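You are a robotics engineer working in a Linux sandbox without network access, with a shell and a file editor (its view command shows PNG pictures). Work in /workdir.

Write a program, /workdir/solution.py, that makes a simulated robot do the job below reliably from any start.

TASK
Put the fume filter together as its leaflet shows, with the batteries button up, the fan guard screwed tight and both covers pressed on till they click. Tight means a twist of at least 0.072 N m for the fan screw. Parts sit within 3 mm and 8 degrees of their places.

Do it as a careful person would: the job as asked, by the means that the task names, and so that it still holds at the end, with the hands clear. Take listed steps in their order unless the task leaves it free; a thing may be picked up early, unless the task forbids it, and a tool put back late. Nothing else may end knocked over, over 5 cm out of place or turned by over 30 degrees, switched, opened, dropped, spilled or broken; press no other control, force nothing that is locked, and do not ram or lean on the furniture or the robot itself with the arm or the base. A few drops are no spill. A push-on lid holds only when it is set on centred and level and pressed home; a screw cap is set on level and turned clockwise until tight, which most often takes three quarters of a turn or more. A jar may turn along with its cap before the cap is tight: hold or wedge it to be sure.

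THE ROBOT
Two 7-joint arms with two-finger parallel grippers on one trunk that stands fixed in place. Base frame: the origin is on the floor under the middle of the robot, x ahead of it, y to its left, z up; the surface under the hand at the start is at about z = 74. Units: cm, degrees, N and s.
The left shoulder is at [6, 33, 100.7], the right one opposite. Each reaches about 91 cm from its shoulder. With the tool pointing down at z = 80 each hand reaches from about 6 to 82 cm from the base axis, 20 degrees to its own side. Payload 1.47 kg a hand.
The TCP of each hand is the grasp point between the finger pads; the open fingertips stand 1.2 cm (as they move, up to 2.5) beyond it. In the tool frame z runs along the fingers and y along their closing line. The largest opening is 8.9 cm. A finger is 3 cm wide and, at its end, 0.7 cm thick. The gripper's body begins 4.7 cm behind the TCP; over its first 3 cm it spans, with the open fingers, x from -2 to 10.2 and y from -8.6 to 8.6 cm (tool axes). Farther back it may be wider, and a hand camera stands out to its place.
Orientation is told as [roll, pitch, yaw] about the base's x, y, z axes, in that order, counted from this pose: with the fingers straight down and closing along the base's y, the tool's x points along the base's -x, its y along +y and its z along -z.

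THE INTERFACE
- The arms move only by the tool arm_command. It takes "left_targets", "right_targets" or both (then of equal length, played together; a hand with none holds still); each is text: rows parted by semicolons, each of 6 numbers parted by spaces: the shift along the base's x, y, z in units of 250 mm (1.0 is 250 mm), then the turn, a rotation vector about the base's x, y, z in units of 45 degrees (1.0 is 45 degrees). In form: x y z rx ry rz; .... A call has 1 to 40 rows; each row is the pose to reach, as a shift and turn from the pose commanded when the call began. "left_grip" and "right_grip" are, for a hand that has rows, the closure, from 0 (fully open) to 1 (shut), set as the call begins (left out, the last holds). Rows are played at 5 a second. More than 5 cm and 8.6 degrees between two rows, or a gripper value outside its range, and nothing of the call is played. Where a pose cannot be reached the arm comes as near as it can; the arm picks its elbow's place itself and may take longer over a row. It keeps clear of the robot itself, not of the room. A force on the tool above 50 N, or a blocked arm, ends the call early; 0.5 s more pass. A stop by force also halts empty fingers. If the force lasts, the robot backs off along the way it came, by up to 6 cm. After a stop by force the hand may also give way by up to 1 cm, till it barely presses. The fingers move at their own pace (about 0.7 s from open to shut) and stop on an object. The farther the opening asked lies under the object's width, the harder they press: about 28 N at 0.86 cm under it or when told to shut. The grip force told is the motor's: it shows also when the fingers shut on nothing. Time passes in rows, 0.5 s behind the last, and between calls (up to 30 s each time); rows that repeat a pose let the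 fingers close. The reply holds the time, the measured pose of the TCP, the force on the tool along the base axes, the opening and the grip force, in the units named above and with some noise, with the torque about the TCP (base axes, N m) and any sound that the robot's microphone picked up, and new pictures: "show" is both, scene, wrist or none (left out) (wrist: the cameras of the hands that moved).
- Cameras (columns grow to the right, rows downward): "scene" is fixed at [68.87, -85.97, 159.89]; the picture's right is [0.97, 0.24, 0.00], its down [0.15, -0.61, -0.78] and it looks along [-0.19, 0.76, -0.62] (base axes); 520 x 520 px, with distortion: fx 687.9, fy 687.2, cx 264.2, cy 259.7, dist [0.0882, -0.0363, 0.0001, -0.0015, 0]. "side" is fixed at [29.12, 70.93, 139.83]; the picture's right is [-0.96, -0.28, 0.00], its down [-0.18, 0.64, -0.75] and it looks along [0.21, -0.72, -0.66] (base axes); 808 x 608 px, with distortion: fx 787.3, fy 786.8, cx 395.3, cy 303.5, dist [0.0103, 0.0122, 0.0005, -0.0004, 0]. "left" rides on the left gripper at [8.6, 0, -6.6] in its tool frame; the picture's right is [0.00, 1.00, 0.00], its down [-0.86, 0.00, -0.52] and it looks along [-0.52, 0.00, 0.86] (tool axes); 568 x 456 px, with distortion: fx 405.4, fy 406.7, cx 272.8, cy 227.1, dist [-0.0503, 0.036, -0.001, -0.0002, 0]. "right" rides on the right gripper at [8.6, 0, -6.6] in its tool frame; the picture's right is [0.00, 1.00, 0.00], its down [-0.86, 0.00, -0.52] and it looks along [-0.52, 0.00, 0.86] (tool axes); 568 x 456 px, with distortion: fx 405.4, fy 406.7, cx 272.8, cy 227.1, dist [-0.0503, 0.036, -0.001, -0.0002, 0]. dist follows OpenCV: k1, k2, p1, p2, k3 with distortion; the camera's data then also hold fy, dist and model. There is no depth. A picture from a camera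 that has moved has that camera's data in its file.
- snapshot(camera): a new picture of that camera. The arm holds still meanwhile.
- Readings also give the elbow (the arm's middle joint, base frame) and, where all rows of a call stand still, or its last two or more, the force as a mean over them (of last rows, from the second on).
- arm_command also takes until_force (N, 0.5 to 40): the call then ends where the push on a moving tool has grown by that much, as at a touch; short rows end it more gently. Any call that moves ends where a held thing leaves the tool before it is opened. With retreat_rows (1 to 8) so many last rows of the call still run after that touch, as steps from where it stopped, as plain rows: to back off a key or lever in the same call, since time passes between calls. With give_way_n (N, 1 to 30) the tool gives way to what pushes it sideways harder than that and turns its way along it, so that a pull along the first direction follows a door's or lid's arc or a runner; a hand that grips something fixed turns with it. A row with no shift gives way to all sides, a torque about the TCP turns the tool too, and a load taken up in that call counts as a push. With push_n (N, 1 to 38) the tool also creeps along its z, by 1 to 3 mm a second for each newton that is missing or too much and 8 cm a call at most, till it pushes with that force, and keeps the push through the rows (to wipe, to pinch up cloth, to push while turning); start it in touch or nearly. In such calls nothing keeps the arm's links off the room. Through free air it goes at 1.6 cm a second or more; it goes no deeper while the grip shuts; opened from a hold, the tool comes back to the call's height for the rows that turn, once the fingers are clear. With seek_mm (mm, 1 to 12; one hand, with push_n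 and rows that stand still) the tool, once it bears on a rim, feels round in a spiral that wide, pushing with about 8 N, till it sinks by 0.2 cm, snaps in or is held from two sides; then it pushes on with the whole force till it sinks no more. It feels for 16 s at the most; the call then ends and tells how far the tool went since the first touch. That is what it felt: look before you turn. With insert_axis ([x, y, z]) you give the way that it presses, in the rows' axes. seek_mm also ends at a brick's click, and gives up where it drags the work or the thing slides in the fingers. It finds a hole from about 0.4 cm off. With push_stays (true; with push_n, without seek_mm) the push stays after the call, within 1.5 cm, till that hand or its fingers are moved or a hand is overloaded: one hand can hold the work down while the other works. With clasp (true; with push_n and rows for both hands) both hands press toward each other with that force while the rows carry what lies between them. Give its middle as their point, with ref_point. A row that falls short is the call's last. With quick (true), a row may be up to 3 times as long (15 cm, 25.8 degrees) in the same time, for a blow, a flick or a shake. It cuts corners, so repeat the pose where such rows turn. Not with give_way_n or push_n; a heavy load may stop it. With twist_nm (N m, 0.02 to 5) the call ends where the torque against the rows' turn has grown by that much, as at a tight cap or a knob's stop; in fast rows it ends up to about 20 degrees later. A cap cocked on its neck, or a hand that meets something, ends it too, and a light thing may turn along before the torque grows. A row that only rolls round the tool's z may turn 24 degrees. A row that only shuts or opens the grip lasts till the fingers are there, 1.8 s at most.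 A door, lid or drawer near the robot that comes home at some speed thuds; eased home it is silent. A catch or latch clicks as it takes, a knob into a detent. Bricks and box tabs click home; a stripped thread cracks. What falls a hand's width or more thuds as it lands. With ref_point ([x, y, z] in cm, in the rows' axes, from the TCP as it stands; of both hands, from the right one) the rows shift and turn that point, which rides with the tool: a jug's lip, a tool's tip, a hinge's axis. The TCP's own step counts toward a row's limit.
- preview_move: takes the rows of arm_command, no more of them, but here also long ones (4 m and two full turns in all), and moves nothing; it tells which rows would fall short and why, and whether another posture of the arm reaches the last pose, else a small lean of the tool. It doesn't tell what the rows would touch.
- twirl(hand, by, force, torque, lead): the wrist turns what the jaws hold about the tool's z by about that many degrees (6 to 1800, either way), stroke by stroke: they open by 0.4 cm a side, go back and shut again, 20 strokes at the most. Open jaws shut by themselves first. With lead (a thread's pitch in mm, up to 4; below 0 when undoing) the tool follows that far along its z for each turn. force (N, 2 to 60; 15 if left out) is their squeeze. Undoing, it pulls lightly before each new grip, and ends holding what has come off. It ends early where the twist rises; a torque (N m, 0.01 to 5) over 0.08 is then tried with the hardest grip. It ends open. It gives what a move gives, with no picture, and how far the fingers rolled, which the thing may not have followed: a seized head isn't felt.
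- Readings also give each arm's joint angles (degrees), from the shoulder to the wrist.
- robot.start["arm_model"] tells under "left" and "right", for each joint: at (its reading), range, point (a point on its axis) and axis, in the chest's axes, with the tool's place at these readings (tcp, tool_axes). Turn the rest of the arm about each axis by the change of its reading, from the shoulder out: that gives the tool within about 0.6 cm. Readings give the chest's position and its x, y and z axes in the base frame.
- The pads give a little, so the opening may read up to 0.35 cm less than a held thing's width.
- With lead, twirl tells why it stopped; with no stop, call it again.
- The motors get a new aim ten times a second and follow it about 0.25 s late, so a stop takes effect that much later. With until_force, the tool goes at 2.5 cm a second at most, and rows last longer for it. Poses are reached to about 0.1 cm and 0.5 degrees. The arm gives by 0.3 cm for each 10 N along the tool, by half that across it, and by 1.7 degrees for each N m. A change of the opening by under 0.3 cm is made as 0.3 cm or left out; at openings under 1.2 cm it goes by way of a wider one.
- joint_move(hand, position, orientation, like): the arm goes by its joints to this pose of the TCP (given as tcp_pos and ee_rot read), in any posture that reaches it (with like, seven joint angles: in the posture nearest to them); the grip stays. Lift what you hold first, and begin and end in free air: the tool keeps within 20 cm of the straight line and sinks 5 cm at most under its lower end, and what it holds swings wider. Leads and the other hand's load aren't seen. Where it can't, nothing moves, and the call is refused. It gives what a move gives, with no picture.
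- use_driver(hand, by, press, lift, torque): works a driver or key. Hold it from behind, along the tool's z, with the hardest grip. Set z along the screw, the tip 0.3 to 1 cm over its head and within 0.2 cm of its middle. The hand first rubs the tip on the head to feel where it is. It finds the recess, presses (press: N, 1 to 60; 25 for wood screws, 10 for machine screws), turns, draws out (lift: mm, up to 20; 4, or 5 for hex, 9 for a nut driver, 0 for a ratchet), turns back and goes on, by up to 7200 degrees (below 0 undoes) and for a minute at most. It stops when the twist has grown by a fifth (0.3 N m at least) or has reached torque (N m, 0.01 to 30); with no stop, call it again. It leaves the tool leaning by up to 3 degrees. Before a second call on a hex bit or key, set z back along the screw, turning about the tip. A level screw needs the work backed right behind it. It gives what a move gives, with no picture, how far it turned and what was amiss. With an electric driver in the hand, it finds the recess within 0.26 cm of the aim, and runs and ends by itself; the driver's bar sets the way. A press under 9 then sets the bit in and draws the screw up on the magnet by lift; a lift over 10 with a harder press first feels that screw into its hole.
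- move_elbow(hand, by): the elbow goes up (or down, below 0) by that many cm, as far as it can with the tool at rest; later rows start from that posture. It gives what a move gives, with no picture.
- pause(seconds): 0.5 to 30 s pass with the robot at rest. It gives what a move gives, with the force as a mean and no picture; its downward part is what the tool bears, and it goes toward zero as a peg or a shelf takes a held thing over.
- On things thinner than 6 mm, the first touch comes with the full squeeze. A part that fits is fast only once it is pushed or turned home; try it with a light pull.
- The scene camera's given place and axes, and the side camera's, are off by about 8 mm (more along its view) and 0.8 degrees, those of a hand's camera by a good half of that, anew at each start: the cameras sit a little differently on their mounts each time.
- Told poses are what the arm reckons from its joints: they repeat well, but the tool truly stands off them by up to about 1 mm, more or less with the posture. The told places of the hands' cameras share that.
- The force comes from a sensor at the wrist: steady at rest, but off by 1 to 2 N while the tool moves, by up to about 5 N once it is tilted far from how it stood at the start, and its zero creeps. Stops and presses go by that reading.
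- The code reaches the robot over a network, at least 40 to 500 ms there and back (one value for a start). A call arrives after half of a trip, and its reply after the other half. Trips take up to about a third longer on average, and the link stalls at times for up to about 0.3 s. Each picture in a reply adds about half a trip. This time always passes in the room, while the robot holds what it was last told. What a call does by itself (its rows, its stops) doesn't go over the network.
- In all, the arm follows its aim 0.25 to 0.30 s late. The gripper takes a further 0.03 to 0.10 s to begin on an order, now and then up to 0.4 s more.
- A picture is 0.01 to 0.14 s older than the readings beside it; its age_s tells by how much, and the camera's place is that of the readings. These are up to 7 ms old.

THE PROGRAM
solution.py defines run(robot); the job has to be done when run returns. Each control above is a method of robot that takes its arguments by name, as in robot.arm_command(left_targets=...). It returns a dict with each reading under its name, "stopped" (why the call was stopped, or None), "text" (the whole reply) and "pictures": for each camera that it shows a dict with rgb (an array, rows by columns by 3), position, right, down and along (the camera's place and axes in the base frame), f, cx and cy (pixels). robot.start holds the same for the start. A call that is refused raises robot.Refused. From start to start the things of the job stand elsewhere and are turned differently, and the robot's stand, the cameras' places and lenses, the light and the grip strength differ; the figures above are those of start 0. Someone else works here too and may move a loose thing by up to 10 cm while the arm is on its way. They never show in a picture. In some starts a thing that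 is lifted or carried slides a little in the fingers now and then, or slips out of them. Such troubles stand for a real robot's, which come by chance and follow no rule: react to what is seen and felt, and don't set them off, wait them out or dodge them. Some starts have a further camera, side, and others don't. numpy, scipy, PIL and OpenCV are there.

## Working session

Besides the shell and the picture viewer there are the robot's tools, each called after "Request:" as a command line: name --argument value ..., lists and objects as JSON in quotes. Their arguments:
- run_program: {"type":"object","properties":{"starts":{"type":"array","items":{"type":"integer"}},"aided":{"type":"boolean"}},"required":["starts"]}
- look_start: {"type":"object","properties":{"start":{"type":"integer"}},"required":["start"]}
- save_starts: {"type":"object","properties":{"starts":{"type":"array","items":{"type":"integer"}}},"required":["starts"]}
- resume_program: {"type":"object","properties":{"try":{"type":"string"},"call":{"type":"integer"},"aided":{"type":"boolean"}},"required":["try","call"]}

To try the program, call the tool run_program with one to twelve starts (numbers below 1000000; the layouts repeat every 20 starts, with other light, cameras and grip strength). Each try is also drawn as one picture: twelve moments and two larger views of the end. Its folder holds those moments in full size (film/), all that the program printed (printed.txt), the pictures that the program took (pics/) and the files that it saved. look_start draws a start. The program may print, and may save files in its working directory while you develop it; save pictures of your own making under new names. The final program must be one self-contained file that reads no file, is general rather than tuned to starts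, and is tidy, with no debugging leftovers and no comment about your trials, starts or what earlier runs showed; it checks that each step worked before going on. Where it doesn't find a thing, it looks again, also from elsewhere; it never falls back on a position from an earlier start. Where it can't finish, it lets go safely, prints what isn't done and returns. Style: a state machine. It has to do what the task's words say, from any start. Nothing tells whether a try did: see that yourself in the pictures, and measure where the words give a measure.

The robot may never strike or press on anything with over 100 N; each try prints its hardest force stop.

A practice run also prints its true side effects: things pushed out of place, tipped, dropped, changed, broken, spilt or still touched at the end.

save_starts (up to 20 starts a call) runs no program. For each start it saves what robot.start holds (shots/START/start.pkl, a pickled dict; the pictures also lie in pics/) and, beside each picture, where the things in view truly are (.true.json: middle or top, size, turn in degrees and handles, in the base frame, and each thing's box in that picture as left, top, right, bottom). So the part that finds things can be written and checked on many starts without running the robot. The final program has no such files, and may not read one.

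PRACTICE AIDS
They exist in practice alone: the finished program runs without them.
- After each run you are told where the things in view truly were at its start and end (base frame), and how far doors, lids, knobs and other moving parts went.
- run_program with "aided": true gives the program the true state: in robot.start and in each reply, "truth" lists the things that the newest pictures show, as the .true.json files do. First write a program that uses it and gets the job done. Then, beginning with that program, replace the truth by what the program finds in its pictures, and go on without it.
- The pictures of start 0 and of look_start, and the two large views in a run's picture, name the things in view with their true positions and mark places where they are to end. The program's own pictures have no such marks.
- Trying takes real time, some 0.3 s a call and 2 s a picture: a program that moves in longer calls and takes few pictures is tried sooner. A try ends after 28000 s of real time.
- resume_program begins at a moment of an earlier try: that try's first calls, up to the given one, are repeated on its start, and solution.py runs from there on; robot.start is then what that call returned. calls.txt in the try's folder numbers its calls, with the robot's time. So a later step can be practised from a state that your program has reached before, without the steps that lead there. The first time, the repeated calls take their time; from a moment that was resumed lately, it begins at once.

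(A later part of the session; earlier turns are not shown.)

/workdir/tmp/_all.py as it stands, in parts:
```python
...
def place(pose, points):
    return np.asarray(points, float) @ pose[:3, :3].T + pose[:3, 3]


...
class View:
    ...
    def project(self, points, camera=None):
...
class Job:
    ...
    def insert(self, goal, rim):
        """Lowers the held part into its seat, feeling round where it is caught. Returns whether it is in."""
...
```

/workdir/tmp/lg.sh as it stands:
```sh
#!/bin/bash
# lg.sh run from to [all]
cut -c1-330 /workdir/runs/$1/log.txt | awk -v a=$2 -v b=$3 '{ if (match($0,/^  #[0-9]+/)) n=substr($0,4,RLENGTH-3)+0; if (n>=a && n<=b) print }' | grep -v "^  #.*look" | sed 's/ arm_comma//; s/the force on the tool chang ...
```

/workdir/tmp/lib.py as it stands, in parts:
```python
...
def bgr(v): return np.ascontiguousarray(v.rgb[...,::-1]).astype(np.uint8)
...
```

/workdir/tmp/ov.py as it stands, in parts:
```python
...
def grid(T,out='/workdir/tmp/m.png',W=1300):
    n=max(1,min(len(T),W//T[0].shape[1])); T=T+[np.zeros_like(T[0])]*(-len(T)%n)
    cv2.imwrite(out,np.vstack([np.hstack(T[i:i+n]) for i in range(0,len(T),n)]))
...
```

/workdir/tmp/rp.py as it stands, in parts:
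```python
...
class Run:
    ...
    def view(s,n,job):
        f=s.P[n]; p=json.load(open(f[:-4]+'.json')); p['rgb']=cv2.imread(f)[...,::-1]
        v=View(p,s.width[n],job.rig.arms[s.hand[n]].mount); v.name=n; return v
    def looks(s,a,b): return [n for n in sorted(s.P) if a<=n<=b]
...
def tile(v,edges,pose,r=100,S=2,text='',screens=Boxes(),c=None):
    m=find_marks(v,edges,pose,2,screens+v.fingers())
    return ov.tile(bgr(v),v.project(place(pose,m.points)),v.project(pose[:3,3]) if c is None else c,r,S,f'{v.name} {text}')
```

```bash
cd /workdir && grep -v "^  #" runs/023_start24/log.txt | cut -c1-170 | grep -v "^sight\|^at take\|^== TAKE\|^== CHECK" | sed -n 14,200p
```

```text
inspect screw (array([   4.94,  -11.11,   -3.22, -116.76,    7.53,  129.64]), np.float64(0.85))
found screw [  22.62  -13.08   -3.22  118.42    3.99 -131.51] 0.63
inspect screw (array([  22.64,  -13.19,   -3.22,  119.82,    1.16, -133.05]), np.float64(0.89))
== PLAN @72 battery setbacks=0 cpu=21 wall=154
plan battery left FIT tilt 0 w 1.8 3.6 cost 1.04 [-11.73 -13.77  -1.02  -0.04   0.1  147.68] [ -7.4   1.2  -0.6   0.   -0.  150. ]
== FIT @81 battery setbacks=0 cpu=24 wall=173
hold battery [ 0.05 -0.03  0.1   0.34 -0.38  0.  ] 0.57 0.82 126
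housing [-0.01  0.01 -0.    0.    0.    0.01] 1.0 279
aimed [ 0.03  0.    3.82  0.08 -0.14 -0.13]
lowered [ 0.05 -0.01 -0.13 -0.33 -0.25  0.47]
seated? [ 0.01  0.02 -0.06  0.32  0.27  0.02] 0.62
== PLAN @93 battery setbacks=0 cpu=24 wall=193
plan battery left FIT tilt 0 w 1.8 3.6 cost 1.17 [ -9.92  -7.58  -1.03  -0.03   0.1  158.4 ] [ -7.4  -1.2  -0.6  -0.   -0.  -90. ]
== FIT @101 battery setbacks=0 cpu=25 wall=204
hold battery [-0.04  0.03  0.01 -0.27 -0.23 -0.  ] 0.7 0.73 114
housing [-0.01 -0.01  0.   -0.   -0.   -0.03] 0.98 289
aimed [ 0.    0.03  3.93  0.1   0.28 -0.07]
lowered [ 0.01  0.03  3.52  0.1   0.28 -0.17]
sought [-0.13 -0.07 -0.2  -0.3   0.78 -0.27]  (left hand): it sank and bears again, or is held from two sides; the commanded pose is now the measured one
lowered [-0.11 -0.09 -0.2  -0.3   0.78 -0.27]
seated? [-0.02 -0.02 -0.11  0.77 -0.11  0.02] 0.57
== PLAN @116 yellow filter setbacks=0 cpu=25 wall=258
plan yellow filter left FIT tilt 0 w 4.6 5.5 cost 3.56 [-26.52  -5.96  -1.01  -0.03   0.12 179.77] [ -4.4  -0.   -0.6  -0.    0.  180. ]
== FIT @124 yellow filter setbacks=0 cpu=25 wall=270
hold yellow filter [ 0.06 -0.   -0.04  0.05 -0.19 -0.03] 0.75 0.8 160
housing [-0.03 -0.04  0.   -0.    0.    0.07] 1.0 218
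aimed [-0.01  0.08  3.77  0.17  0.05 -0.25]
lowered [-0.05 -0.02  3.39  0.07  0.05 -0.25]
sought [-0.07 -0.05  0.06  0.17 -0.65 -0.45]  (left hand): it sank and bears again, or is held from two sides; the commanded pose is now the measured one
lowered [-0.07 -0.06  0.06  0.17 -0.66 -0.65]
seated? [ 0.02 -0.04  0.03 -0.22  1.33 -0.34] 0.72
== PLAN @140 carbon cartridge setbacks=0 cpu=26 wall=325
plan carbon cartridge left FIT tilt 0 w 4.6 6.4 cost 1.42 [ -4.8  -13.48  -1.    -0.02   0.12 179.86] [ -2.5   0.   -0.6  -0.   -0.  180. ]
== FIT @148 carbon cartridge setbacks=0 cpu=26 wall=335
hold carbon cartridge [ 0.13 -0.   -0.04  0.02 -1.08 -0.01] 0.75 0.95 160
housing [ 0.03 -0.01 -0.    0.   -0.   -0.04] 0.96 216
aimed [ 0.02 -0.06  3.87  0.07 -0.13 -0.04]
lowered [-0.   -0.07  0.04 -0.23 -0.13  0.16]
seated? [ 0.07 -0.01  0.01  0.03 -2.08  0.2 ] 0.74
== PLAN @160 carbon cartridge setbacks=0 cpu=26 wall=355
plan carbon cartridge left FIT tilt 0 w 4.6 6.4 cost 1.58 [ -27.94    0.63   -1.03   -0.03   -0.1  -130.86] [ -0.3  -0.   -0.6  -0.    0.  180. ]
== FIT @168 carbon cartridge setbacks=0 cpu=26 wall=367
hold carbon cartridge [ 0.11 -0.01 -0.04  0.15 -1.01 -0.12] 0.69 0.9 160
housing [-0.03  0.02  0.   -0.    0.    0.25] 1.0 189
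aimed [-0.05 -0.01  3.9   0.07  0.05  0.03]
lowered [ 0.03 -0.09  0.48 -0.43  0.05  0.03]
sought [ 0.09 -0.17  0.02  0.08 -0.25  1.64] 
lowered [ 0.12 -0.15  0.03  0.07 -0.05  1.23]
seated? [ 0.07  0.11  0.04 -0.41 -1.05  0.61] 0.57
== PLAN @184 fan setbacks=0 cpu=27 wall=439
plan fan left FIT tilt 0 w 6.8 8.6 cost 1.27 [   5.62  -18.62   -2.89   -0.     -0.11 -160.81] [  5.5   0.    0.7  -0.    0.  180. ]
== FIT @192 fan setbacks=0 cpu=27 wall=452
hold fan [ 0.03  0.    0.1  -0.23  0.65  0.14] 0.57 0.58 366
housing [ 0.03  0.08 -0.    0.   -0.   -0.2 ] 0.98 78
aimed [0.02 0.06 0.7  0.32 0.03 0.07]
lowered [-0.09 -0.01  0.24  0.32  0.13 -0.03]
seated? [-0.02 -0.07 -0.05  0.02 -0.03  0.15] 0.71
== PLAN @204 fan guard setbacks=0 cpu=27 wall=472
plan fan guard right FIT tilt 0 w 5.6 7.4 cost 1.37 [ 27.61   6.66  -3.17  -0.03   0.11 161.94] [  5.5    0.     1.28  -0.     0.   180.  ]
== FIT @213 fan guard setbacks=0 cpu=28 wall=491
hold fan guard [ 0.02 -0.01  0.03  0.01 -0.27  0.01] 0.9 0.91 630
housing [-0.01 -0.07  0.   -0.    0.    0.03] 0.96 71
aimed [ 0.   -0.03  0.83 -0.41  0.29 -0.03]
lowered [ 0.03  0.08 -0.01 -0.31  0.09 -0.03]
seated? [ 0.01  0.01 -0.03  0.38 -0.22 -0.13] 0.73
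== PLAN @225 screw setbacks=0 cpu=28 wall=512
plan screw left FIT tilt 28 w 0.9 2.7 cost 2.11 [  22.64  -13.19   -3.22  119.82    1.16 -133.05] [  5.5   2.7   2.3   0.   -0.  150. ]
== FIT @237 screw setbacks=0 cpu=29 wall=544
hold screw [ 0.03  0.01  0.06 -0.01 -0.    0.  ] 0.55 0.55 106
housing [ 0.07 -0.04  0.    0.   -0.   -0.2 ] 0.95 126
guard [-0.09 -0.01  0.04 -0.03  0.01  0.1 ] 0.96 344
aimed [ 0.03 -0.05  1.04 -0.45  0.33  0.15]
lowered [-0.05 -0.   -0.14 -0.45  0.13  0.06]
hole 1.12
== PLAN @249 screw setbacks=0 cpu=29 wall=580
plan screw left FIT tilt 33 w 0.9 2.7 cost 2.02 [   4.94  -11.11   -3.22 -116.76    7.53  129.64] [ 5.5 -2.7  2.3 -0.   0.  90. ]
== PLAN @252 screw setbacks=0.5 cpu=29 wall=586
plan screw left SET_DOWN tilt 84 w 0.9 2.7 cost 1.56 [   5.11  -10.52   -3.22 -111.47   16.79  123.75] [   0.    -12.     -3.24 -120.44    0.    133.77]
== SET_DOWN @263 screw setbacks=0.5 cpu=33 wall=613
hold screw [-0.01  0.01 -0.   -0.   -0.    0.02] 0.65 0.65 114
lowered [-0.03 -0.07  0.05  0.2   0.17 -0.23]
inspect screw (array([   0.11,  -12.  ,   -3.22, -120.4 ,    0.28,  133.69]), np.float64(0.94))
== PLAN @281 screw setbacks=1.0 cpu=35 wall=647
plan screw left FIT tilt 28 w 0.9 2.7 cost 1.28 [   0.11  -12.     -3.22 -120.4     0.28  133.69] [ 5.5 -2.7  2.3 -0.   0.  90. ]
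== FIT @292 screw setbacks=1.0 cpu=35 wall=670
hold screw [-0.02 -0.   -0.04 -0.01 -0.    0.  ] 0.51 0.51 100
housing [-0.23  0.36 -0.   -0.    0.    0.27] 0.96 72
guard [-0.07  0.05  0.04 -0.02  0.06 -0.01] 0.92 121
aimed [ 0.   -0.07  0.98 -0.05 -0.14 -0.15]
lowered [-0.03 -0.02 -0.04  0.21  0.46 -0.01]
hole 1.25
== PLAN @304 screwdriver setbacks=0 cpu=36 wall=702
plan screwdriver left DRIVE tilt 0 w 3.1 4.9 cost 0.26 [26.51 -9.54  1.15  0.68  0.14  2.61] [26.5  -9.5   1.15  0.    0.    2.61]
== DRIVE @312 screwdriver setbacks=0 cpu=36 wall=714
hold screwdriver [ 0.02 -0.01  0.01  0.05 -0.07 -0.03] 0.54 0.57 198
housing [-0.01 -0.06  0.   -0.    0.    0.12] 0.71 88
guard [-0.02 -0.04 -0.    0.02  0.04 -0.73] 0.94 337
ped: the twist has grown tip [5.58 2.74 1.46]
hold screwdriver [ 0.03 -0.01  0.   -0.08  0.09 -0.04] 0.52 0.49 198
housing [-0.1   0.33 -0.   -0.    0.    0.36] 0.49 66
guard [-0.21  0.45  0.05  0.07  0.16  0.89] 0.58 336
opped: it turns freely and follows no thread tip [ 5.57 -2.26  3.56]
== FIT @330 screwdriver setbacks=0 cpu=37 wall=991
hold screwdriver [-0.06 -0.03 -0.15  0.1   0.29 -0.01] 0.4 0.55 192
aimed [-0.03  0.02  3.25  0.25  0.45 -0.03]
lowered [-0.08 -0.11  1.51 -0.23  0.13 -0.03]
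sought [-0.11 -0.3   0.08  2.78 -2.02  0.22] n row 1 (left hand): it sank and bears again, or is held from two sides; the commanded pose is now the measured one
lowered [-0.12 -0.3   0.08  2.78 -2.02  0.22]
seated? [26.71 -9.63  1.16  1.52  2.69 14.09] 0.53
hole 1.02
hole 0.92
hole 0.93
hole 0.96
== PLAN @354 screwdriver setbacks=1 cpu=38 wall=1064
plan screwdriver right DRIVE tilt 0 w 3.3000000000000003 5.1 cost 0.32 [26.71 -9.63  1.16  1.52  2.69 14.09] [26.5  -9.5   1.15  0.    0.   14.05]
== DRIVE @363 screwdriver setbacks=1 cpu=38 wall=1083
hold screwdriver [ 0.08 -0.01  0.03  0.08 -0.06 -0.02] 0.63 0.64 236
housing [ 0.    0.2  -0.   -0.    0.    0.02] 0.31 43
guard [ 0.29  0.39  0.03 -0.01 -0.04  0.96] 0.49 331
ped: the bit has found no recess tip [ 5.71 -2.47  3.27]
== FIT @372 screwdriver setbacks=1 cpu=39 wall=1298
hold screwdriver [-0.03  0.01  0.04 -0.03  0.05 -0.01] 0.59 0.62 236
aimed [-0.04 -0.03  3.19 -0.08  0.21  0.07]
lowered [-0.02  0.04  1.54  0.04  0.14  0.07]
sought [-0.06 -0.05  0.13 -0.46 -1.54  0.08]  (right hand): it sank and bears again, or is held from two sides; the commanded pose is now the measured one
lowered [-0.08 -0.05  0.13 -0.36 -1.52  0.08]
seated? [26.69 -9.58  1.17  1.16  1.99 15.4 ] 0.47
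hole 1.03
hole 0.94
hole 0.93
hole 0.98
== PLAN @396 screwdriver setbacks=2 cpu=40 wall=1394
plan screwdriver right DRIVE tilt 0 w 3.1 4.9 cost 0.32 [26.69 -9.58  1.17  1.16  1.99 15.4 ] [26.5  -9.5   1.15  0.    0.   15.38]
== DRIVE @404 screwdriver setbacks=2 cpu=40 wall=1412
TROUBLE the part has left the fingers
== RECOVER @405 screwdriver setbacks=3 cpu=40 wall=1416
== LOCATE @405 screwdriver setbacks=3 cpu=40 wall=1416
inspect screwdriver (array([  26.6 ,   -6.02,   -2.24,  -96.17,  -42.46, -113.27]), np.float64(0.52))
inspect screwdriver (array([  26.64,   -6.03,   -2.25,  -96.91,  -44.06, -114.03]), np.float64(0.57))
== PLAN @421 screwdriver setbacks=3 cpu=92 wall=1528
plan screwdriver right FIT tilt 60 w 3.3000000000000003 5.1 cost 4.12 [  26.64   -6.03   -2.25  -96.91  -44.06 -114.03] [26.5  -9.5   1.15  0.    0.    0.  ]
== FIT @429 screwdriver setbacks=3 cpu=92 wall=1560
hold screwdriver [-0.02 -0.    0.07 -0.   -0.16 -0.04] 0.61 0.68 158
aimed [ 0.02 -0.01  3.24  0.   -0.12  0.04]
lowered [-0.04  0.03  0.24  0.    0.08  0.09]
seated? [26.66 -9.68  1.15  2.03  1.81 -7.45] 0.45
hole 1.04
hole 0.94
hole 0.93
hole 0.95
== PLAN @449 screwdriver setbacks=4 cpu=93 wall=1616
plan screwdriver right DRIVE tilt 0 w 3.1 4.9 cost 0.31 [26.66 -9.68  1.15  2.03  1.81 -7.45] [26.5  -9.5   1.15 -0.    0.   -7.49]
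== DRIVE @457 screwdriver setbacks=4 cpu=93 wall=1632
hold screwdriver [-0.04 -0.05  0.01  0.32 -0.31  0.  ] 0.53 0.55 232
housing [-0.    0.14 -0.   -0.    0.    0.12] 0.35 44
guard [ 0.19  0.32  0.03 -0.01 -0.03 -0.92] 0.34 335
 tip [ 5.78 -2.97  3.27]
opped: the twist has grown tip [ 6.11 -2.77  2.6 ]
== FIT @467 screwdriver setbacks=4 cpu=94 wall=2046
hold screwdriver [-0.02 -0.   -0.    0.18 -0.12 -0.03] 0.5 0.51 220
aimed [ 0.01  0.01  3.3   0.13 -0.36 -0.4 ]
lowered [-0.03  0.01  0.13  0.13 -0.36 -0.3 ]
seated? [26.34 -9.69  1.16  2.17 -2.33  1.38] 0.62
hole 0.98
hole 1.0
hole 0.91
hole 1.05
== PLAN @487 screwdriver setbacks=5 cpu=94 wall=2089
plan screwdriver right DRIVE tilt 0 w 3.1 4.9 cost 0.32 [26.34 -9.69  1.16  2.17 -2.33  1.38] [26.5  -9.5   1.15  0.    0.    1.42]
== DRIVE @495 screwdriver setbacks=5 cpu=95 wall=2104
hold screwdriver [-0.09  0.    0.02 -0.22 -0.08  0.  ] 0.59 0.61 234
housing [-0.   -0.13  0.    0.   -0.   -0.17] 0.76 79
guard [ 0.4   0.21  0.01  0.01 -0.03  0.87] 0.26 306
ped: the bit has found no recess tip [ 5.52 -2.7   2.47]
== FIT @504 screwdriver setbacks=5 cpu=95 wall=2257
hold screwdriver [-0.   -0.01  0.01  0.11  0.17  0.  ] 0.59 0.61 234
aimed [ 0.06 -0.02  3.25  0.16  0.4  -0.46]
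lowered [ 0.09  0.    0.09  0.16  0.3  -0.46]
seated? [26.59 -9.44  1.15 -0.42  0.82  2.2 ] 0.5
hole 0.99
hole 1.01
hole 0.98
hole 1.0
== PLAN @524 screwdriver setbacks=6 cpu=96 wall=2295
plan screwdriver right DRIVE tilt 0 w 3.1 4.9 cost 0.25 [26.59 -9.44  1.15 -0.42  0.82  2.2 ] [26.5  -9.5   1.15  0.    0.    2.2 ]
== DRIVE @532 screwdriver setbacks=6 cpu=96 wall=2309
hold screwdriver [-0.09 -0.02  0.   -0.01  0.1  -0.04] 0.55 0.57 216
```

```bash
cd /workdir && tmp/lg.sh 023_start24 225 335 all | cut -c1-200
```

```text
seated? [0.01 0.01 -0.03 0.38 -0.22 -0.13] 0.73
== PLAN @225 screw setbacks=0 cpu=28 wall=512
plan screw left FIT tilt 28 w 0.9 2.7 cost 2.11 [22.64 -13.19 -3.22 119.82 1.16 -133.05] [5.5 2.7 2.3 0. -0. 150. ]
== TAKE @225 screw setbacks=0 cpu=29 wall=512
 #226 t=396.6 r n=18 {} p=[27.96, -50.03, 105.07] r=[0.1, 0.2, -60.0] f=[0.4, -0.4, 0.4] w=6.36 
 #227 t=397.9 l n=1 {'grip': 0.696} p=[28.0, 50.26, 104.99] r=[0.2, 0.2, 60.1] f=[-0.3, -0.5, 0.1] w=2.68 
 #228 t=403.1 l n=18 {} p=[48.26, -7.32, 84.31] r=[0.0, 56.3, 91.3] f=[0.6, -0.7, 0.4] w=2.68 
sight [0.08 0. -0. -0. 0. 0.75] 0.88
 #230 t=407.5 l n=9 {'uf': 4} p=[48.43, -12.69, 78.07] r=[0.1, 56.4, 91.8] f=[0.7, -0.2, 1.0] w=2.68 
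sight [-0.02 -0.04 0. -0. -0. -3.75] 0.89
 #232 t=408.9 l n=1 {} p=[48.37, -12.8, 77.99] r=[0.2, 55.8, 90.4] f=[0.6, -1.0, 0.4] w=2.68 
 #233 t=409.8 l n=1 {} p=[48.58, -12.88, 77.93] r=[0.0, 56.3, 88.2] f=[0.3, -0.6, 0.7] w=2.68 
 #234 t=411.3 l n=4 {'uf': 2} p=[48.53, -12.87, 77.56] r=[0.0, 56.3, 88.3] f=[0.3, -0.7, 1.5] w=2.68 row 4 TOUCH 
 #235 t=412.4 l n=3 {'uf': 2} p=[48.53, -12.86, 77.56] r=[0.0, 56.3, 88.3] f=[0.1, -0.4, 1.6] w=2.68 row 2 TOUCH 
at take [0. -0.04 0. -0.02 0.34 -0.02]
 #236 t=413.5 l n=1 {'grip': 1.0} p=[48.54, -12.85, 77.57] r=[0.0, 56.3, 88.3] f=[0.9, -0.4, 1.5] w=0.88 
 #237 t=414.6 l n=2 {} p=[48.58, -12.87, 80.55] r=[0.0, 56.3, 88.2] f=[0.5, -0.4, 0.7] w=0.88 
== FIT @237 screw setbacks=0 cpu=29 wall=544
 #238 t=419.2 l n=19 {} p=[63.25, 0.32, 87.45] r=[-0.1, -28.1, 60.0] f=[-1.2, -0.2, 0.5] w=0.88 
 #240 t=421.1 l n=3 {'uf': 5} p=[63.27, 0.35, 84.91] r=[-0.1, -28.0, 60.0] f=[-0.8, -0.4, 0.5] w=0.88 
hold screw [0.03 0.01 0.06 -0.01 -0. 0. ] 0.55 0.55 106
housing [0.07 -0.04 0. 0. -0. -0.2 ] 0.95 126
guard [-0.09 -0.01 0.04 -0.03 0.01 0.1 ] 0.96 344
 #242 t=422.4 l n=1 {} p=[63.14, 0.3, 84.73] r=[-0.1, -28.0, 60.0] f=[-0.5, -0.3, 0.7] w=0.88 
 #243 t=423.3 l n=1 {} p=[63.15, 0.39, 84.5] r=[-0.1, -28.0, 60.0] f=[-0.1, -0.2, 0.4] w=0.88 
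 #244 t=424.2 l n=1 {} p=[63.15, 0.31, 84.4] r=[0.0, -27.2, 60.1] f=[-0.5, -0.1, 0.7] w=0.88 
aimed [0.03 -0.05 1.04 -0.45 0.33 0.15]
 #245 t=425.8 l n=3 {'uf': 2} p=[63.19, 0.31, 83.19] r=[0.0, -27.2, 60.1] f=[-0.7, 0.1, 1.0] w=0.88 row 3 TOUCH 
 #246 t=426.7 l n=1 {'uf': 2} p=[63.06, 0.36, 83.21] r=[-0.2, -27.3, 60.1] f=[0.0, -0.3, 2.2] w=0.88 
lowered [-0.05 -0. -0.14 -0.45 0.13 0.06]
 #247 t=428.1 l n=1 {'grip': 0.798} p=[63.04, 0.28, 83.24] r=[-0.2, -27.4, 60.1] f=[-0.5, -0.9, 4.4] w=1.76 
 #248 t=429.4 l n=3 {} p=[62.95, 0.43, 88.0] r=[0.0, -27.4, 60.0] f=[-1.1, 0.0, 0.3] w=1.76 
== CHECK @248 screw setbacks=0 cpu=29 wall=579
hole 1.12
== PLAN @249 screw setbacks=0 cpu=29 wall=580
plan screw left FIT tilt 33 w 0.9 2.7 cost 2.02 [4.94 -11.11 -3.22 -116.76 7.53 129.64] [5.5 -2.7 2.3 -0. 0. 90. ]
== TAKE @249 screw setbacks=0 cpu=29 wall=580
 #250 t=431.0 l n=1 {'grip': 0.696} p=[62.98, 0.42, 88.03] r=[-0.1, -27.4, 60.0] f=[-0.9, 0.1, 0.5] w=2.68 
 #251 t=434.7 l n=15 {} p=[51.15, 9.67, 84.39] r=[-0.3, 50.7, 82.5] f=[0.6, -0.7, 0.8] w=2.68 
sight [0.59 -0.17 -0. -0. -0. -9.75] 0.7
== PLAN @252 screw setbacks=0.5 cpu=29 wall=586
plan screw left SET_DOWN tilt 84 w 0.9 2.7 cost 1.56 [5.11 -10.52 -3.22 -111.47 16.79 123.75] [0. -12. -3.24 -120.44 0. 133.77]
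== TAKE @252 screw setbacks=0.5 cpu=33 wall=589
 #253 t=439.5 l n=1 {'grip': 0.696} p=[51.16, 9.66, 84.39] r=[-0.3, 50.7, 82.4] f=[0.6, -0.6, 0.5] w=2.68 
 #254 t=442.1 l n=9 {} p=[51.19, 3.42, 84.07] r=[-0.1, -0.2, 72.8] f=[-0.4, -0.7, 0.6] w=2.68 
sight [0.04 0.17 0. 0. -0. 3.75] 0.93
 #256 t=445.7 l n=7 {'uf': 4} p=[51.21, 3.66, 77.95] r=[0.0, -0.1, 76.5] f=[-0.7, -0.6, 0.3] w=2.68 
sight [0.06 0.07 0. -0. 0. 3.75] 0.89
 #258 t=447.2 l n=1 {} p=[51.22, 3.67, 77.82] r=[-0.1, -0.1, 78.5] f=[-0.7, -0.2, 0.0] w=2.68 
 #259 t=448.1 l n=1 {} p=[51.2, 3.83, 77.65] r=[-0.1, -0.1, 80.6] f=[-0.4, -0.5, 0.3] w=2.68 
 #260 t=449.5 l n=4 {'uf': 2} p=[51.15, 3.82, 77.42] r=[-0.1, -0.1, 80.6] f=[-0.5, -0.2, 0.6] w=2.68 row 4 TOUCH 
 #261 t=450.6 l n=3 {'uf': 2} p=[51.16, 3.81, 77.42] r=[-0.1, -0.1, 80.5] f=[-0.6, -0.5, 0.5] w=2.68 row 2 TOUCH 
at take [-0.07 0.07 -0.02 0.09 -0.06 -0.14]
 #262 t=451.9 l n=1 {'grip': 1.0} p=[51.16, 3.82, 77.44] r=[-0.1, -0.1, 80.6] f=[-0.6, -0.3, 1.0] w=0.88 
 #263 t=453.1 l n=2 {} p=[51.14, 3.77, 80.43] r=[-0.1, -0.1, 80.6] f=[-0.5, -0.4, 0.2] w=0.88 
== SET_DOWN @263 screw setbacks=0.5 cpu=33 wall=613
 #264 t=455.2 l n=7 {} p=[49.43, 8.64, 81.38] r=[0.0, -0.3, 89.7] f=[-0.8, -0.5, 0.0] w=0.88 
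 #266 t=457.2 l n=3 {'uf': 5} p=[49.42, 8.63, 78.89] r=[0.0, -0.3, 89.7] f=[-0.8, -0.6, 0.0] w=0.88 
hold screw [-0.01 0.01 -0. -0. -0. 0.02] 0.65 0.65 114
 #268 t=458.5 l n=1 {'uf': 3} p=[49.44, 8.64, 78.16] r=[0.0, -0.3, 89.7] f=[-0.6, -0.2, 0.1] w=0.88 
 #269 t=460.1 l n=3 {'uf': 2} p=[49.46, 8.61, 77.44] r=[0.0, -0.3, 89.7] f=[-0.5, -0.2, 0.6] w=0.88 row 3 TOUCH 
 #270 t=461.2 l n=1 {'uf': 2} p=[49.45, 8.6, 77.44] r=[0.0, -0.3, 89.7] f=[-0.6, -0.5, 0.4] w=0.88 row 1 TOUCH 
lowered [-0.03 -0.07 0.05 0.2 0.17 -0.23]
 #271 t=462.3 l n=1 {'grip': 0.798} p=[49.46, 8.61, 77.45] r=[0.0, -0.3, 89.7] f=[-0.4, -0.3, 0.5] w=1.8 
 #272 t=463.6 l n=3 {} p=[49.47, 8.61, 82.44] r=[0.0, -0.3, 89.7] f=[-0.6, -0.4, 0.1] w=1.8 
 #273 t=464.5 l n=1 {} p=[49.42, 8.64, 84.07] r=[0.0, -0.3, 89.7] f=[-0.3, -0.2, -0.1] w=1.8 
 #274 t=467.9 l n=13 {} p=[48.24, 7.54, 84.96] r=[0.0, -0.2, 0.1] f=[-0.3, -0.5, 0.0] w=1.8 
 #276 t=471.4 l n=13 {} p=[49.47, 6.31, 84.99] r=[0.1, 0.2, 90.1] f=[-0.1, -0.4, 0.4] w=1.8 
 #278 t=474.9 l n=12 {} p=[49.49, 14.82, 84.34] r=[0.0, 49.8, 90.1] f=[0.4, -0.7, 0.4] w=1.8 
 #280 t=480.1 l n=21 {} p=[48.94, 7.51, 85.02] r=[0.0, 10.2, 180.0] f=[-0.4, -0.1, 0.0] w=1.8 
inspect screw (([0.11, -12. , -3.22, -120.4 , 0.28, 133.69]), (0.94))
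== PLAN @281 screw setbacks=1.0 cpu=35 wall=647
plan screw left FIT tilt 28 w 0.9 2.7 cost 1.28 [0.11 -12. -3.22 -120.4 0.28 133.69] [5.5 -2.7 2.3 -0. 0. 90. ]
== TAKE @281 screw setbacks=1.0 cpu=35 wall=647
 #282 t=482.9 l n=1 {'grip': 0.696} p=[48.95, 7.51, 85.02] r=[0.0, 10.2, 179.9] f=[-0.4, -0.1, 0.0] w=2.68 
 #283 t=487.8 l n=21 {} p=[49.55, 15.14, 84.27] r=[-0.1, 56.1, 89.7] f=[0.1, -0.6, 0.5] w=2.68 
sight [0. 0.02 0. 0. 0. 0. ] 0.89
 #285 t=492.2 l n=9 {'uf': 4} p=[49.48, 9.7, 78.01] r=[0.0, 56.1, 89.8] f=[0.3, -0.8, 0.8] w=2.68 
sight [0.05 -0.04 0. 0. 0. -4.75] 0.9
 #287 t=493.6 l n=1 {} p=[49.6, 9.74, 77.94] r=[0.0, 56.1, 87.5] f=[0.1, -0.9, 1.0] w=2.68 
 #288 t=494.5 l n=1 {} p=[49.73, 9.69, 77.92] r=[0.2, 55.6, 85.1] f=[0.2, -0.6, 0.4] w=2.68 
 #289 t=496.1 l n=4 {'uf': 2} p=[49.76, 9.68, 77.58] r=[0.1, 55.6, 85.0] f=[0.0, -0.4, 1.6] w=2.68 row 4 TOUCH 
 #290 t=497.2 l n=2 {'uf': 2} p=[49.71, 9.67, 77.57] r=[-0.1, 56.1, 84.8] f=[0.0, -0.4, 1.4] w=2.68 row 2 TOUCH 
at take [-0. -0. -0. -0.07 0.14 0.08]
 #291 t=498.3 l n=1 {'grip': 1.0} p=[49.71, 9.67, 77.58] r=[-0.1, 56.1, 84.8] f=[0.2, -0.7, 1.4] w=0.88 
 #292 t=499.4 l n=2 {} p=[49.71, 9.66, 80.51] r=[-0.1, 56.0, 84.8] f=[0.3, -0.7, 0.7] w=0.88 
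== FIT @292 screw setbacks=1.0 cpu=35 wall=670
 #293 t=504.0 l n=19 {} p=[56.67, 2.0, 87.44] r=[0.0, -28.2, -0.1] f=[0.0, 0.4, -0.4] w=0.88 
 #295 t=505.9 l n=3 {'uf': 5} p=[56.68, 2.01, 84.97] r=[0.0, -28.2, 0.0] f=[0.2, 0.3, 0.0] w=0.88 
hold screw [-0.02 -0. -0.04 -0.01 -0. 0. ] 0.51 0.51 100
housing [-0.23 0.36 -0. -0. 0. 0.27] 0.96 72
guard [-0.07 0.05 0.04 -0.02 0.06 -0.01] 0.92 121
 #297 t=507.2 l n=1 {} p=[56.86, 2.16, 84.74] r=[0.0, -28.1, 0.0] f=[-0.1, 0.2, 0.0] w=0.88 
 #298 t=508.1 l n=1 {} p=[56.94, 2.3, 84.43] r=[0.0, -28.1, 0.0] f=[0.3, 0.2, 0.1] w=0.88 
 #299 t=509.0 l n=1 {} p=[57.11, 2.3, 84.2] r=[0.0, -28.1, 0.0] f=[0.1, 0.1, -0.1] w=0.88 
aimed [0. -0.07 0.98 -0.05 -0.14 -0.15]
 #300 t=510.2 l n=3 {'uf': 2} p=[57.12, 2.29, 84.16] r=[0.0, -28.1, 0.0] f=[-0.1, -0.1, -0.1] w=0.88 row 2 TOUCH 
 #301 t=511.7 l n=3 {'uf': 2} p=[57.1, 2.33, 83.21] r=[0.3, -27.5, 0.0] f=[0.0, 0.0, -0.2] w=0.88 row 3 TOUCH 
lowered [-0.03 -0.02 -0.04 0.21 0.46 -0.01]
 #302 t=512.8 l n=1 {'grip': 0.798} p=[57.1, 2.33, 83.19] r=[0.3, -27.5, 0.0] f=[-0.1, 0.2, -0.1] w=1.76 
 #303 t=514.1 l n=3 {} p=[57.11, 2.38, 88.23] r=[0.3, -27.5, 0.0] f=[0.4, -0.3, 0.2] w=1.76 
== CHECK @303 screw setbacks=1.0 cpu=36 wall=701
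hole 1.25
== PLAN @304 screwdriver setbacks=0 cpu=36 wall=702
plan screwdriver left DRIVE tilt 0 w 3.1 4.9 cost 0.26 [26.51 -9.54 1.15 0.68 0.14 2.61] [26.5 -9.5 1.15 0. 0. 2.61]
== TAKE @304 screwdriver setbacks=0 cpu=36 wall=702
 #305 t=515.9 l n=1 {'grip': 0.449} p=[57.11, 2.37, 88.2] r=[0.3, -27.5, 0.0] f=[0.3, -0.4, -0.3] w=4.88 
 #306 t=518.0 l n=7 {} p=[52.18, -18.73, 89.16] r=[0.4, -1.0, 3.1] f=[-0.4, -0.3, -0.3] w=4.88 
sight [-0.02 -0.06 0.05 0.31 0.52 4.25] 0.66
 #308 t=521.5 l n=6 {'uf': 4} p=[52.31, -18.81, 83.28] r=[0.6, -0.6, 7.0] f=[-0.7, -1.1, 0.5] w=4.88 
sight [-0.06 -0.01 0.06 -0.27 -0.23 2.88] 0.61
 #310 t=522.7 l n=1 {'uf': 4} p=[52.31, -18.79, 82.9] r=[0.1, -0.1, 9.9] f=[-0.4, -0.4, 0.5] w=4.88 
at take [-0.05 0.04 -0.02 0.12 0.38 0.01]
 #311 t=524.0 l n=1 {'grip': 1.0} p=[52.3, -18.82, 82.93] r=[0.1, -0.1, 9.8] f=[-0.5, -0.3, 0.6] w=3.16 
 #312 t=525.3 l n=3 {} p=[52.24, -18.83, 86.89] r=[0.2, 0.0, 9.8] f=[-0.4, -0.6, -0.8] w=3.16 
== DRIVE @312 screwdriver setbacks=0 cpu=36 wall=714
 #313 t=528.8 l n=14 {} p=[64.52, 2.27, 93.49] r=[0.2, -0.1, 90.0] f=[-0.4, -0.7, -0.7] w=3.12 
 #315 t=530.8 l n=3 {'uf': 5} p=[64.54, 2.26, 90.92] r=[0.2, -0.1, 89.9] f=[-0.5, -0.3, -0.5] w=3.12 
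hold screwdriver [0.02 -0.01 0.01 0.05 -0.07 -0.03] 0.54 0.57 198
housing [-0.01 -0.06 0. -0. 0. 0.12] 0.71 88
guard [-0.02 -0.04 -0. 0.02 0.04 -0.73] 0.94 337
 #317 t=532.3 l n=1 {} p=[64.44, 2.34, 90.62] r=[0.2, 0.0, 89.9] f=[-0.7, -0.7, -0.9] w=3.12 
 #318 t=533.4 l n=2 {} p=[64.56, 2.24, 90.05] r=[-0.3, -0.2, 89.9] f=[-0.5, -0.5, -0.1] w=3.12 
 #319 t=534.5 l n=1 {} p=[64.4, 2.25, 89.55] r=[0.3, -0.1, 90.5] f=[-0.2, -0.6, -0.4] w=3.12 
 #320 t=558.7 l use_drive n=1 {'by': 3600, 'press': 10, 'lift': 4, 'torque': 0.11} p=[64.47, 2.21, 87.89] r=[0.7, 0.3, -97.3] f=[-0.6, -1.1, 0.3] w=3.12 has grown 
ped: the twist has grown tip [5.58 2.74 1.46]
 #321 t=560.3 l n=3 {} p=[64.53, 2.22, 90.88] r=[0.7, 0.3, -97.4] f=[-0.5, -0.1, -0.5] w=3.12 
 #322 t=566.0 l n=25 {} p=[59.15, 2.31, 93.55] r=[0.2, 0.2, 90.0] f=[-0.6, -0.7, -0.6] w=3.12 
 #324 t=568.0 l n=3 {'uf': 5} p=[59.11, 2.32, 90.93] r=[-0.1, 0.0, 90.0] f=[-0.7, -1.0, -0.7] w=3.12 
hold screwdriver [0.03 -0.01 0. -0.08 0.09 -0.04] 0.52 0.49 198
housing [-0.1 0.33 -0. -0. 0. 0.36] 0.49 66
guard [-0.21 0.45 0.05 0.07 0.16 0.89] 0.58 336
 #326 t=569.5 l n=1 {} p=[59.22, 2.36, 90.57] r=[-0.2, 0.0, 90.0] f=[-0.9, -0.5, -0.5] w=3.08 
 #327 t=570.6 l n=2 {} p=[59.4, 2.43, 90.06] r=[-0.2, 0.0, 90.0] f=[-0.6, -0.7, -0.4] w=3.08 
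 #328 t=571.5 l n=1 {} p=[59.58, 2.56, 89.61] r=[0.4, 0.1, 90.0] f=[-0.6, -0.5, -0.2] w=3.08 
 #329 t=638.4 l use_drive n=1 {'by': 3600, 'press': 10, 'lift': 4, 'torque': 0.11} p=[59.62, 2.28, 89.98] r=[-0.3, 0.3, -9.4] f=[-0.4, -0.7, -0.7] w=3.08 reely and follows no thread {'turned': 523.0}
opped: it turns freely and follows no thread tip [5.57 -2.26 3.56]
 #330 t=639.9 l n=3 {} p=[59.57, 2.26, 92.95] r=[-0.3, 0.4, -9.4] f=[-0.3, -0.5, -0.8] w=3.08 
== FIT @330 screwdriver setbacks=0 cpu=37 wall=991
 #331 t=642.4 l n=9 {} p=[52.45, -18.78, 89.28] r=[-0.1, 0.2, 2.8] f=[-0.3, -0.7, -0.9] w=3.08 
 #333 t=644.4 l n=3 {'uf': 5} p=[52.46, -18.65, 86.73] r=[-0.1, 0.2, 2.8] f=[-0.3, -0.4, -0.2] w=3.08 
hold screwdriver [-0.06 -0.03 -0.15 0.1 0.29 -0.01] 0.4 0.55 192
 #335 t=645.9 l n=1 {} p=[52.45, -18.69, 86.38] r=[-0.1, 0.3, 2.8] f=[-0.3, -0.6, -0.3] w=3.08 
```

View /workdir/runs/023_start24/film.png

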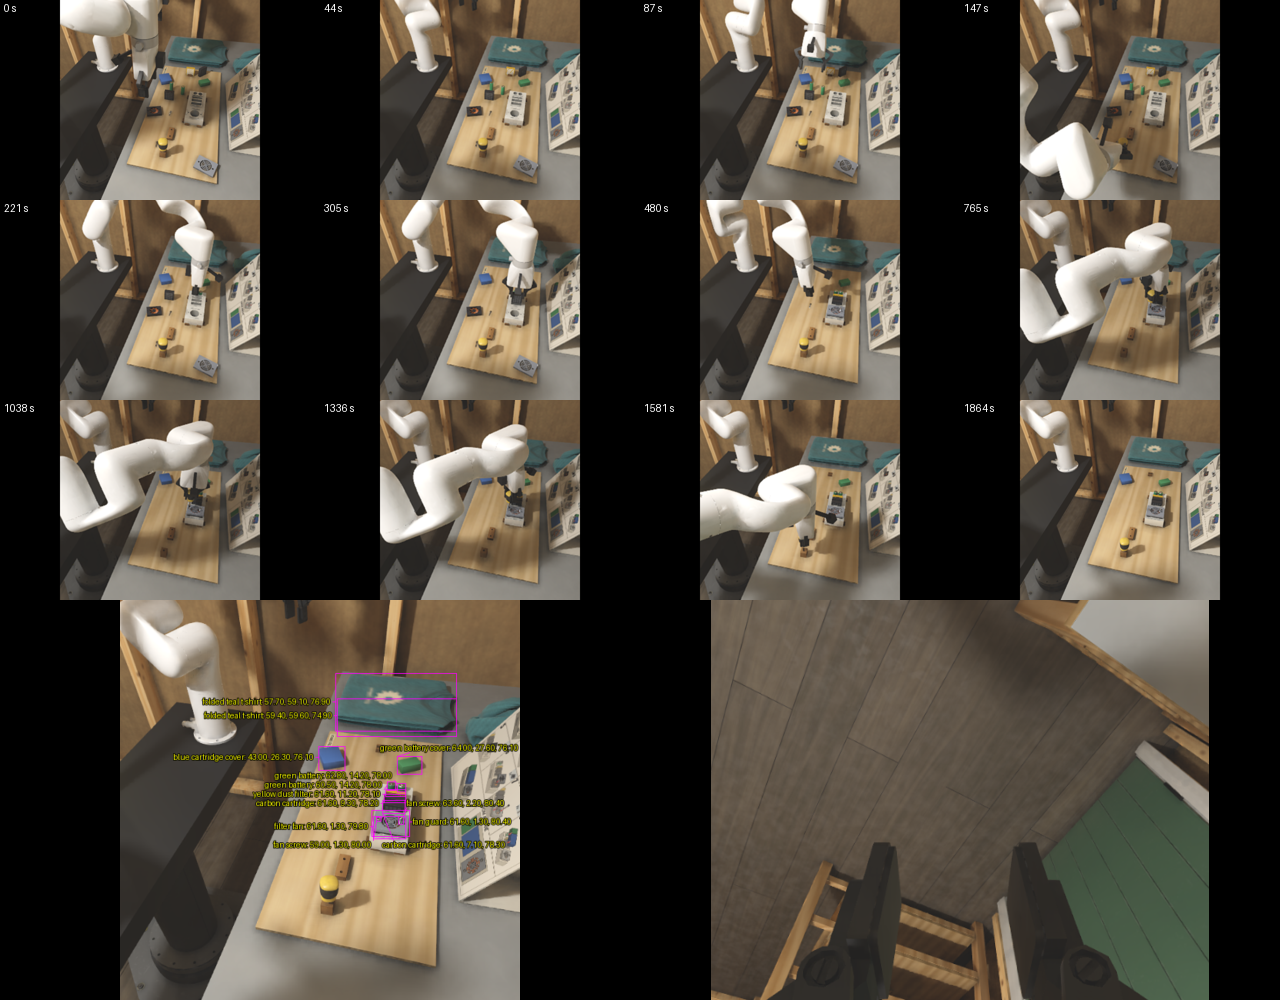

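```bash
cd /workdir && cat tmp/ov.py && ls runs/023_start24/pics | head -5 && ls runs/023_start24/pics | wc -l && cat tmp/rp.py
```

```text
"""ov.py run calls(a-b or a,b) [labels] [radius] [scale]: overlay crops"""
import sys,pickle,glob,cv2,numpy as np
def items(run):
    with open(f'/workdir/runs/{run}/shown.pkl','rb') as f:
        while True:
            try: yield pickle.load(f)
            except EOFError: return
def pics(run):
    import re,os
    looks=[int(m.group(1)) for l in open(f'/workdir/runs/{run}/log.txt') for m in [re.match(r'  #(\d+) look',l)] if m]
    files=sorted((f for f in glob.glob(f'/workdir/runs/{run}/pics/*.png') if not os.path.basename(f).startswith('000_')),key=lambda f:int(os.path.basename(f).split('_')[0]))
    return dict(zip(looks,files[-len(looks):]))
def tile(im,pts,c,r,S,text):
    c=np.round(c if c is not None else (284,260)).astype(int); c=np.clip(c,r,np.array(im.shape[1::-1])-r)
    a=cv2.resize(im[c[1]-r:c[1]+r,c[0]-r:c[0]+r],None,fx=S,fy=S,interpolation=cv2.INTER_CUBIC); a=(255*(a/255.)**.75).astype(np.uint8)
    for q in (pts-(c-r)+.5)*S-.5: cv2.circle(a,tuple((q*16).astype(int)),12,(0,0,255),-1,16,4)
    cv2.putText(a,text,(3,14),0,.45,(0,255,255),1,16); return a
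def grid(T,out='/workdir/tmp/m.png',W=1300):
    n=max(1,min(len(T),W//T[0].shape[1])); T=T+[np.zeros_like(T[0])]*(-len(T)%n)
    cv2.imwrite(out,np.vstack([np.hstack(T[i:i+n]) for i in range(0,len(T),n)]))
if __name__=='__main__':
    T=[]; r=int(sys.argv[1]); S=float(sys.argv[2])
    for spec in sys.argv[3:]:
        run,calls,*lab=spec.split(':'); P=pics(run)
        want=set()
        for c in calls.split(','): a,*b=map(int,c.split('-')); want|=set(range(a,(b or [a])[0]+1))
        seen=set()
        for n,label,pts,c,*_ in items(run):
            if n in want and (not lab or label in lab[0].split(',')): T.append(tile(cv2.imread(P[n]),pts,c,r,S,f'{run[9:]} {n} {label}')); seen.add(n)
        if not lab or 'raw' in lab[0]: T+=[tile(cv2.imread(P[n]),np.zeros((0,2)),None,r,S,f'{run[9:]} {n}') for n in sorted(want) if n in P and n not in seen]
    grid(T)
000_left.json
000_left.png
000_right.json
000_right.png
000_scene.json
444
"""replay helpers: states and views of a run"""
import sys,re; sys.path.insert(0,'/workdir/tmp')
from lib import *
import _all, ov
class Run:
    def __init__(s,name):
        s.name=name; s.P=ov.pics(name); s.lines=open(f'/workdir/runs/{name}/log.txt').read().splitlines()
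        s.width={}; w={'r':OPEN,'l':OPEN}; s.hand={}
        for l in s.lines:
            m=re.match(r'  #(\d+) t=\S+ (\w) .* w=([\d.]+)',l)
            if m: w[m.group(2)]=float(m.group(3))
            m=re.match(r'  #(\d+) look (\w+)',l)
            if m: s.width[int(m.group(1))]=w[m.group(2)[0]]; s.hand[int(m.group(1))]=m.group(2)
        s.states=[]
        with open(f'/workdir/runs/{name}/states.pkl','rb') as f:
            while True:
                try: s.states.append(pickle.load(f))
                except EOFError: break
    def job(s,call,state=None):
        n,st,blob=[x for x in s.states if x[0]<=call and state in (None,x[1])][-1]
        return Loader(io.BytesIO(blob)).load()
    def view(s,n,job):
        f=s.P[n]; p=json.load(open(f[:-4]+'.json')); p['rgb']=cv2.imread(f)[...,::-1]
        v=View(p,s.width[n],job.rig.arms[s.hand[n]].mount); v.name=n; return v
    def looks(s,a,b): return [n for n in sorted(s.P) if a<=n<=b]
    def spans(s,state):
        return [(x[0],y[0]) for x,y in zip(s.states,s.states[1:]) if x[1]==state]
    def noted(s,prefix):
        out=[];n=0
        for l in s.lines:
            m=re.match(r'  #(\d+)',l)
            if m: n=int(m.group(1))
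            if l.startswith(prefix): out.append((n,l))
        return out
def tile(v,edges,pose,r=100,S=2,text='',screens=Boxes(),c=None):
    m=find_marks(v,edges,pose,2,screens+v.fingers())
    return ov.tile(bgr(v),v.project(place(pose,m.points)),v.project(pose[:3,3]) if c is None else c,r,S,f'{v.name} {text}')
```

```bash
cd /workdir && cat > tmp/crop.py <<'EOF'
"""crop.py RUN calls x,y,z(housing frame) radius scale: raw crops round a point"""
import sys; sys.path.insert(0,'/workdir/tmp')
from rp import *
R=Run(sys.argv[1]); pt=np.array(eval(sys.argv[3]),float); r=int(sys.argv[4]); S=float(sys.argv[5]); T=[]
want=[]
for c in sys.argv[2].split(','): a,*b=map(int,c.split('-')); want+=R.looks(a,(b or [a])[0])
for n in want:
    job=R.job(n); v=R.view(n,job); c=v.project(place(job.world.housing,pt))
    T.append(ov.tile(bgr(v),np.zeros((0,2)),c,r,S,str(n)))
ov.grid(T)
EOF
python3 tmp/crop.py 023_start24 225,239,241,249,294,296,304,314,316,323,325,345 5.5,0,1.7 105 1.5
```

```text
(no output)
```

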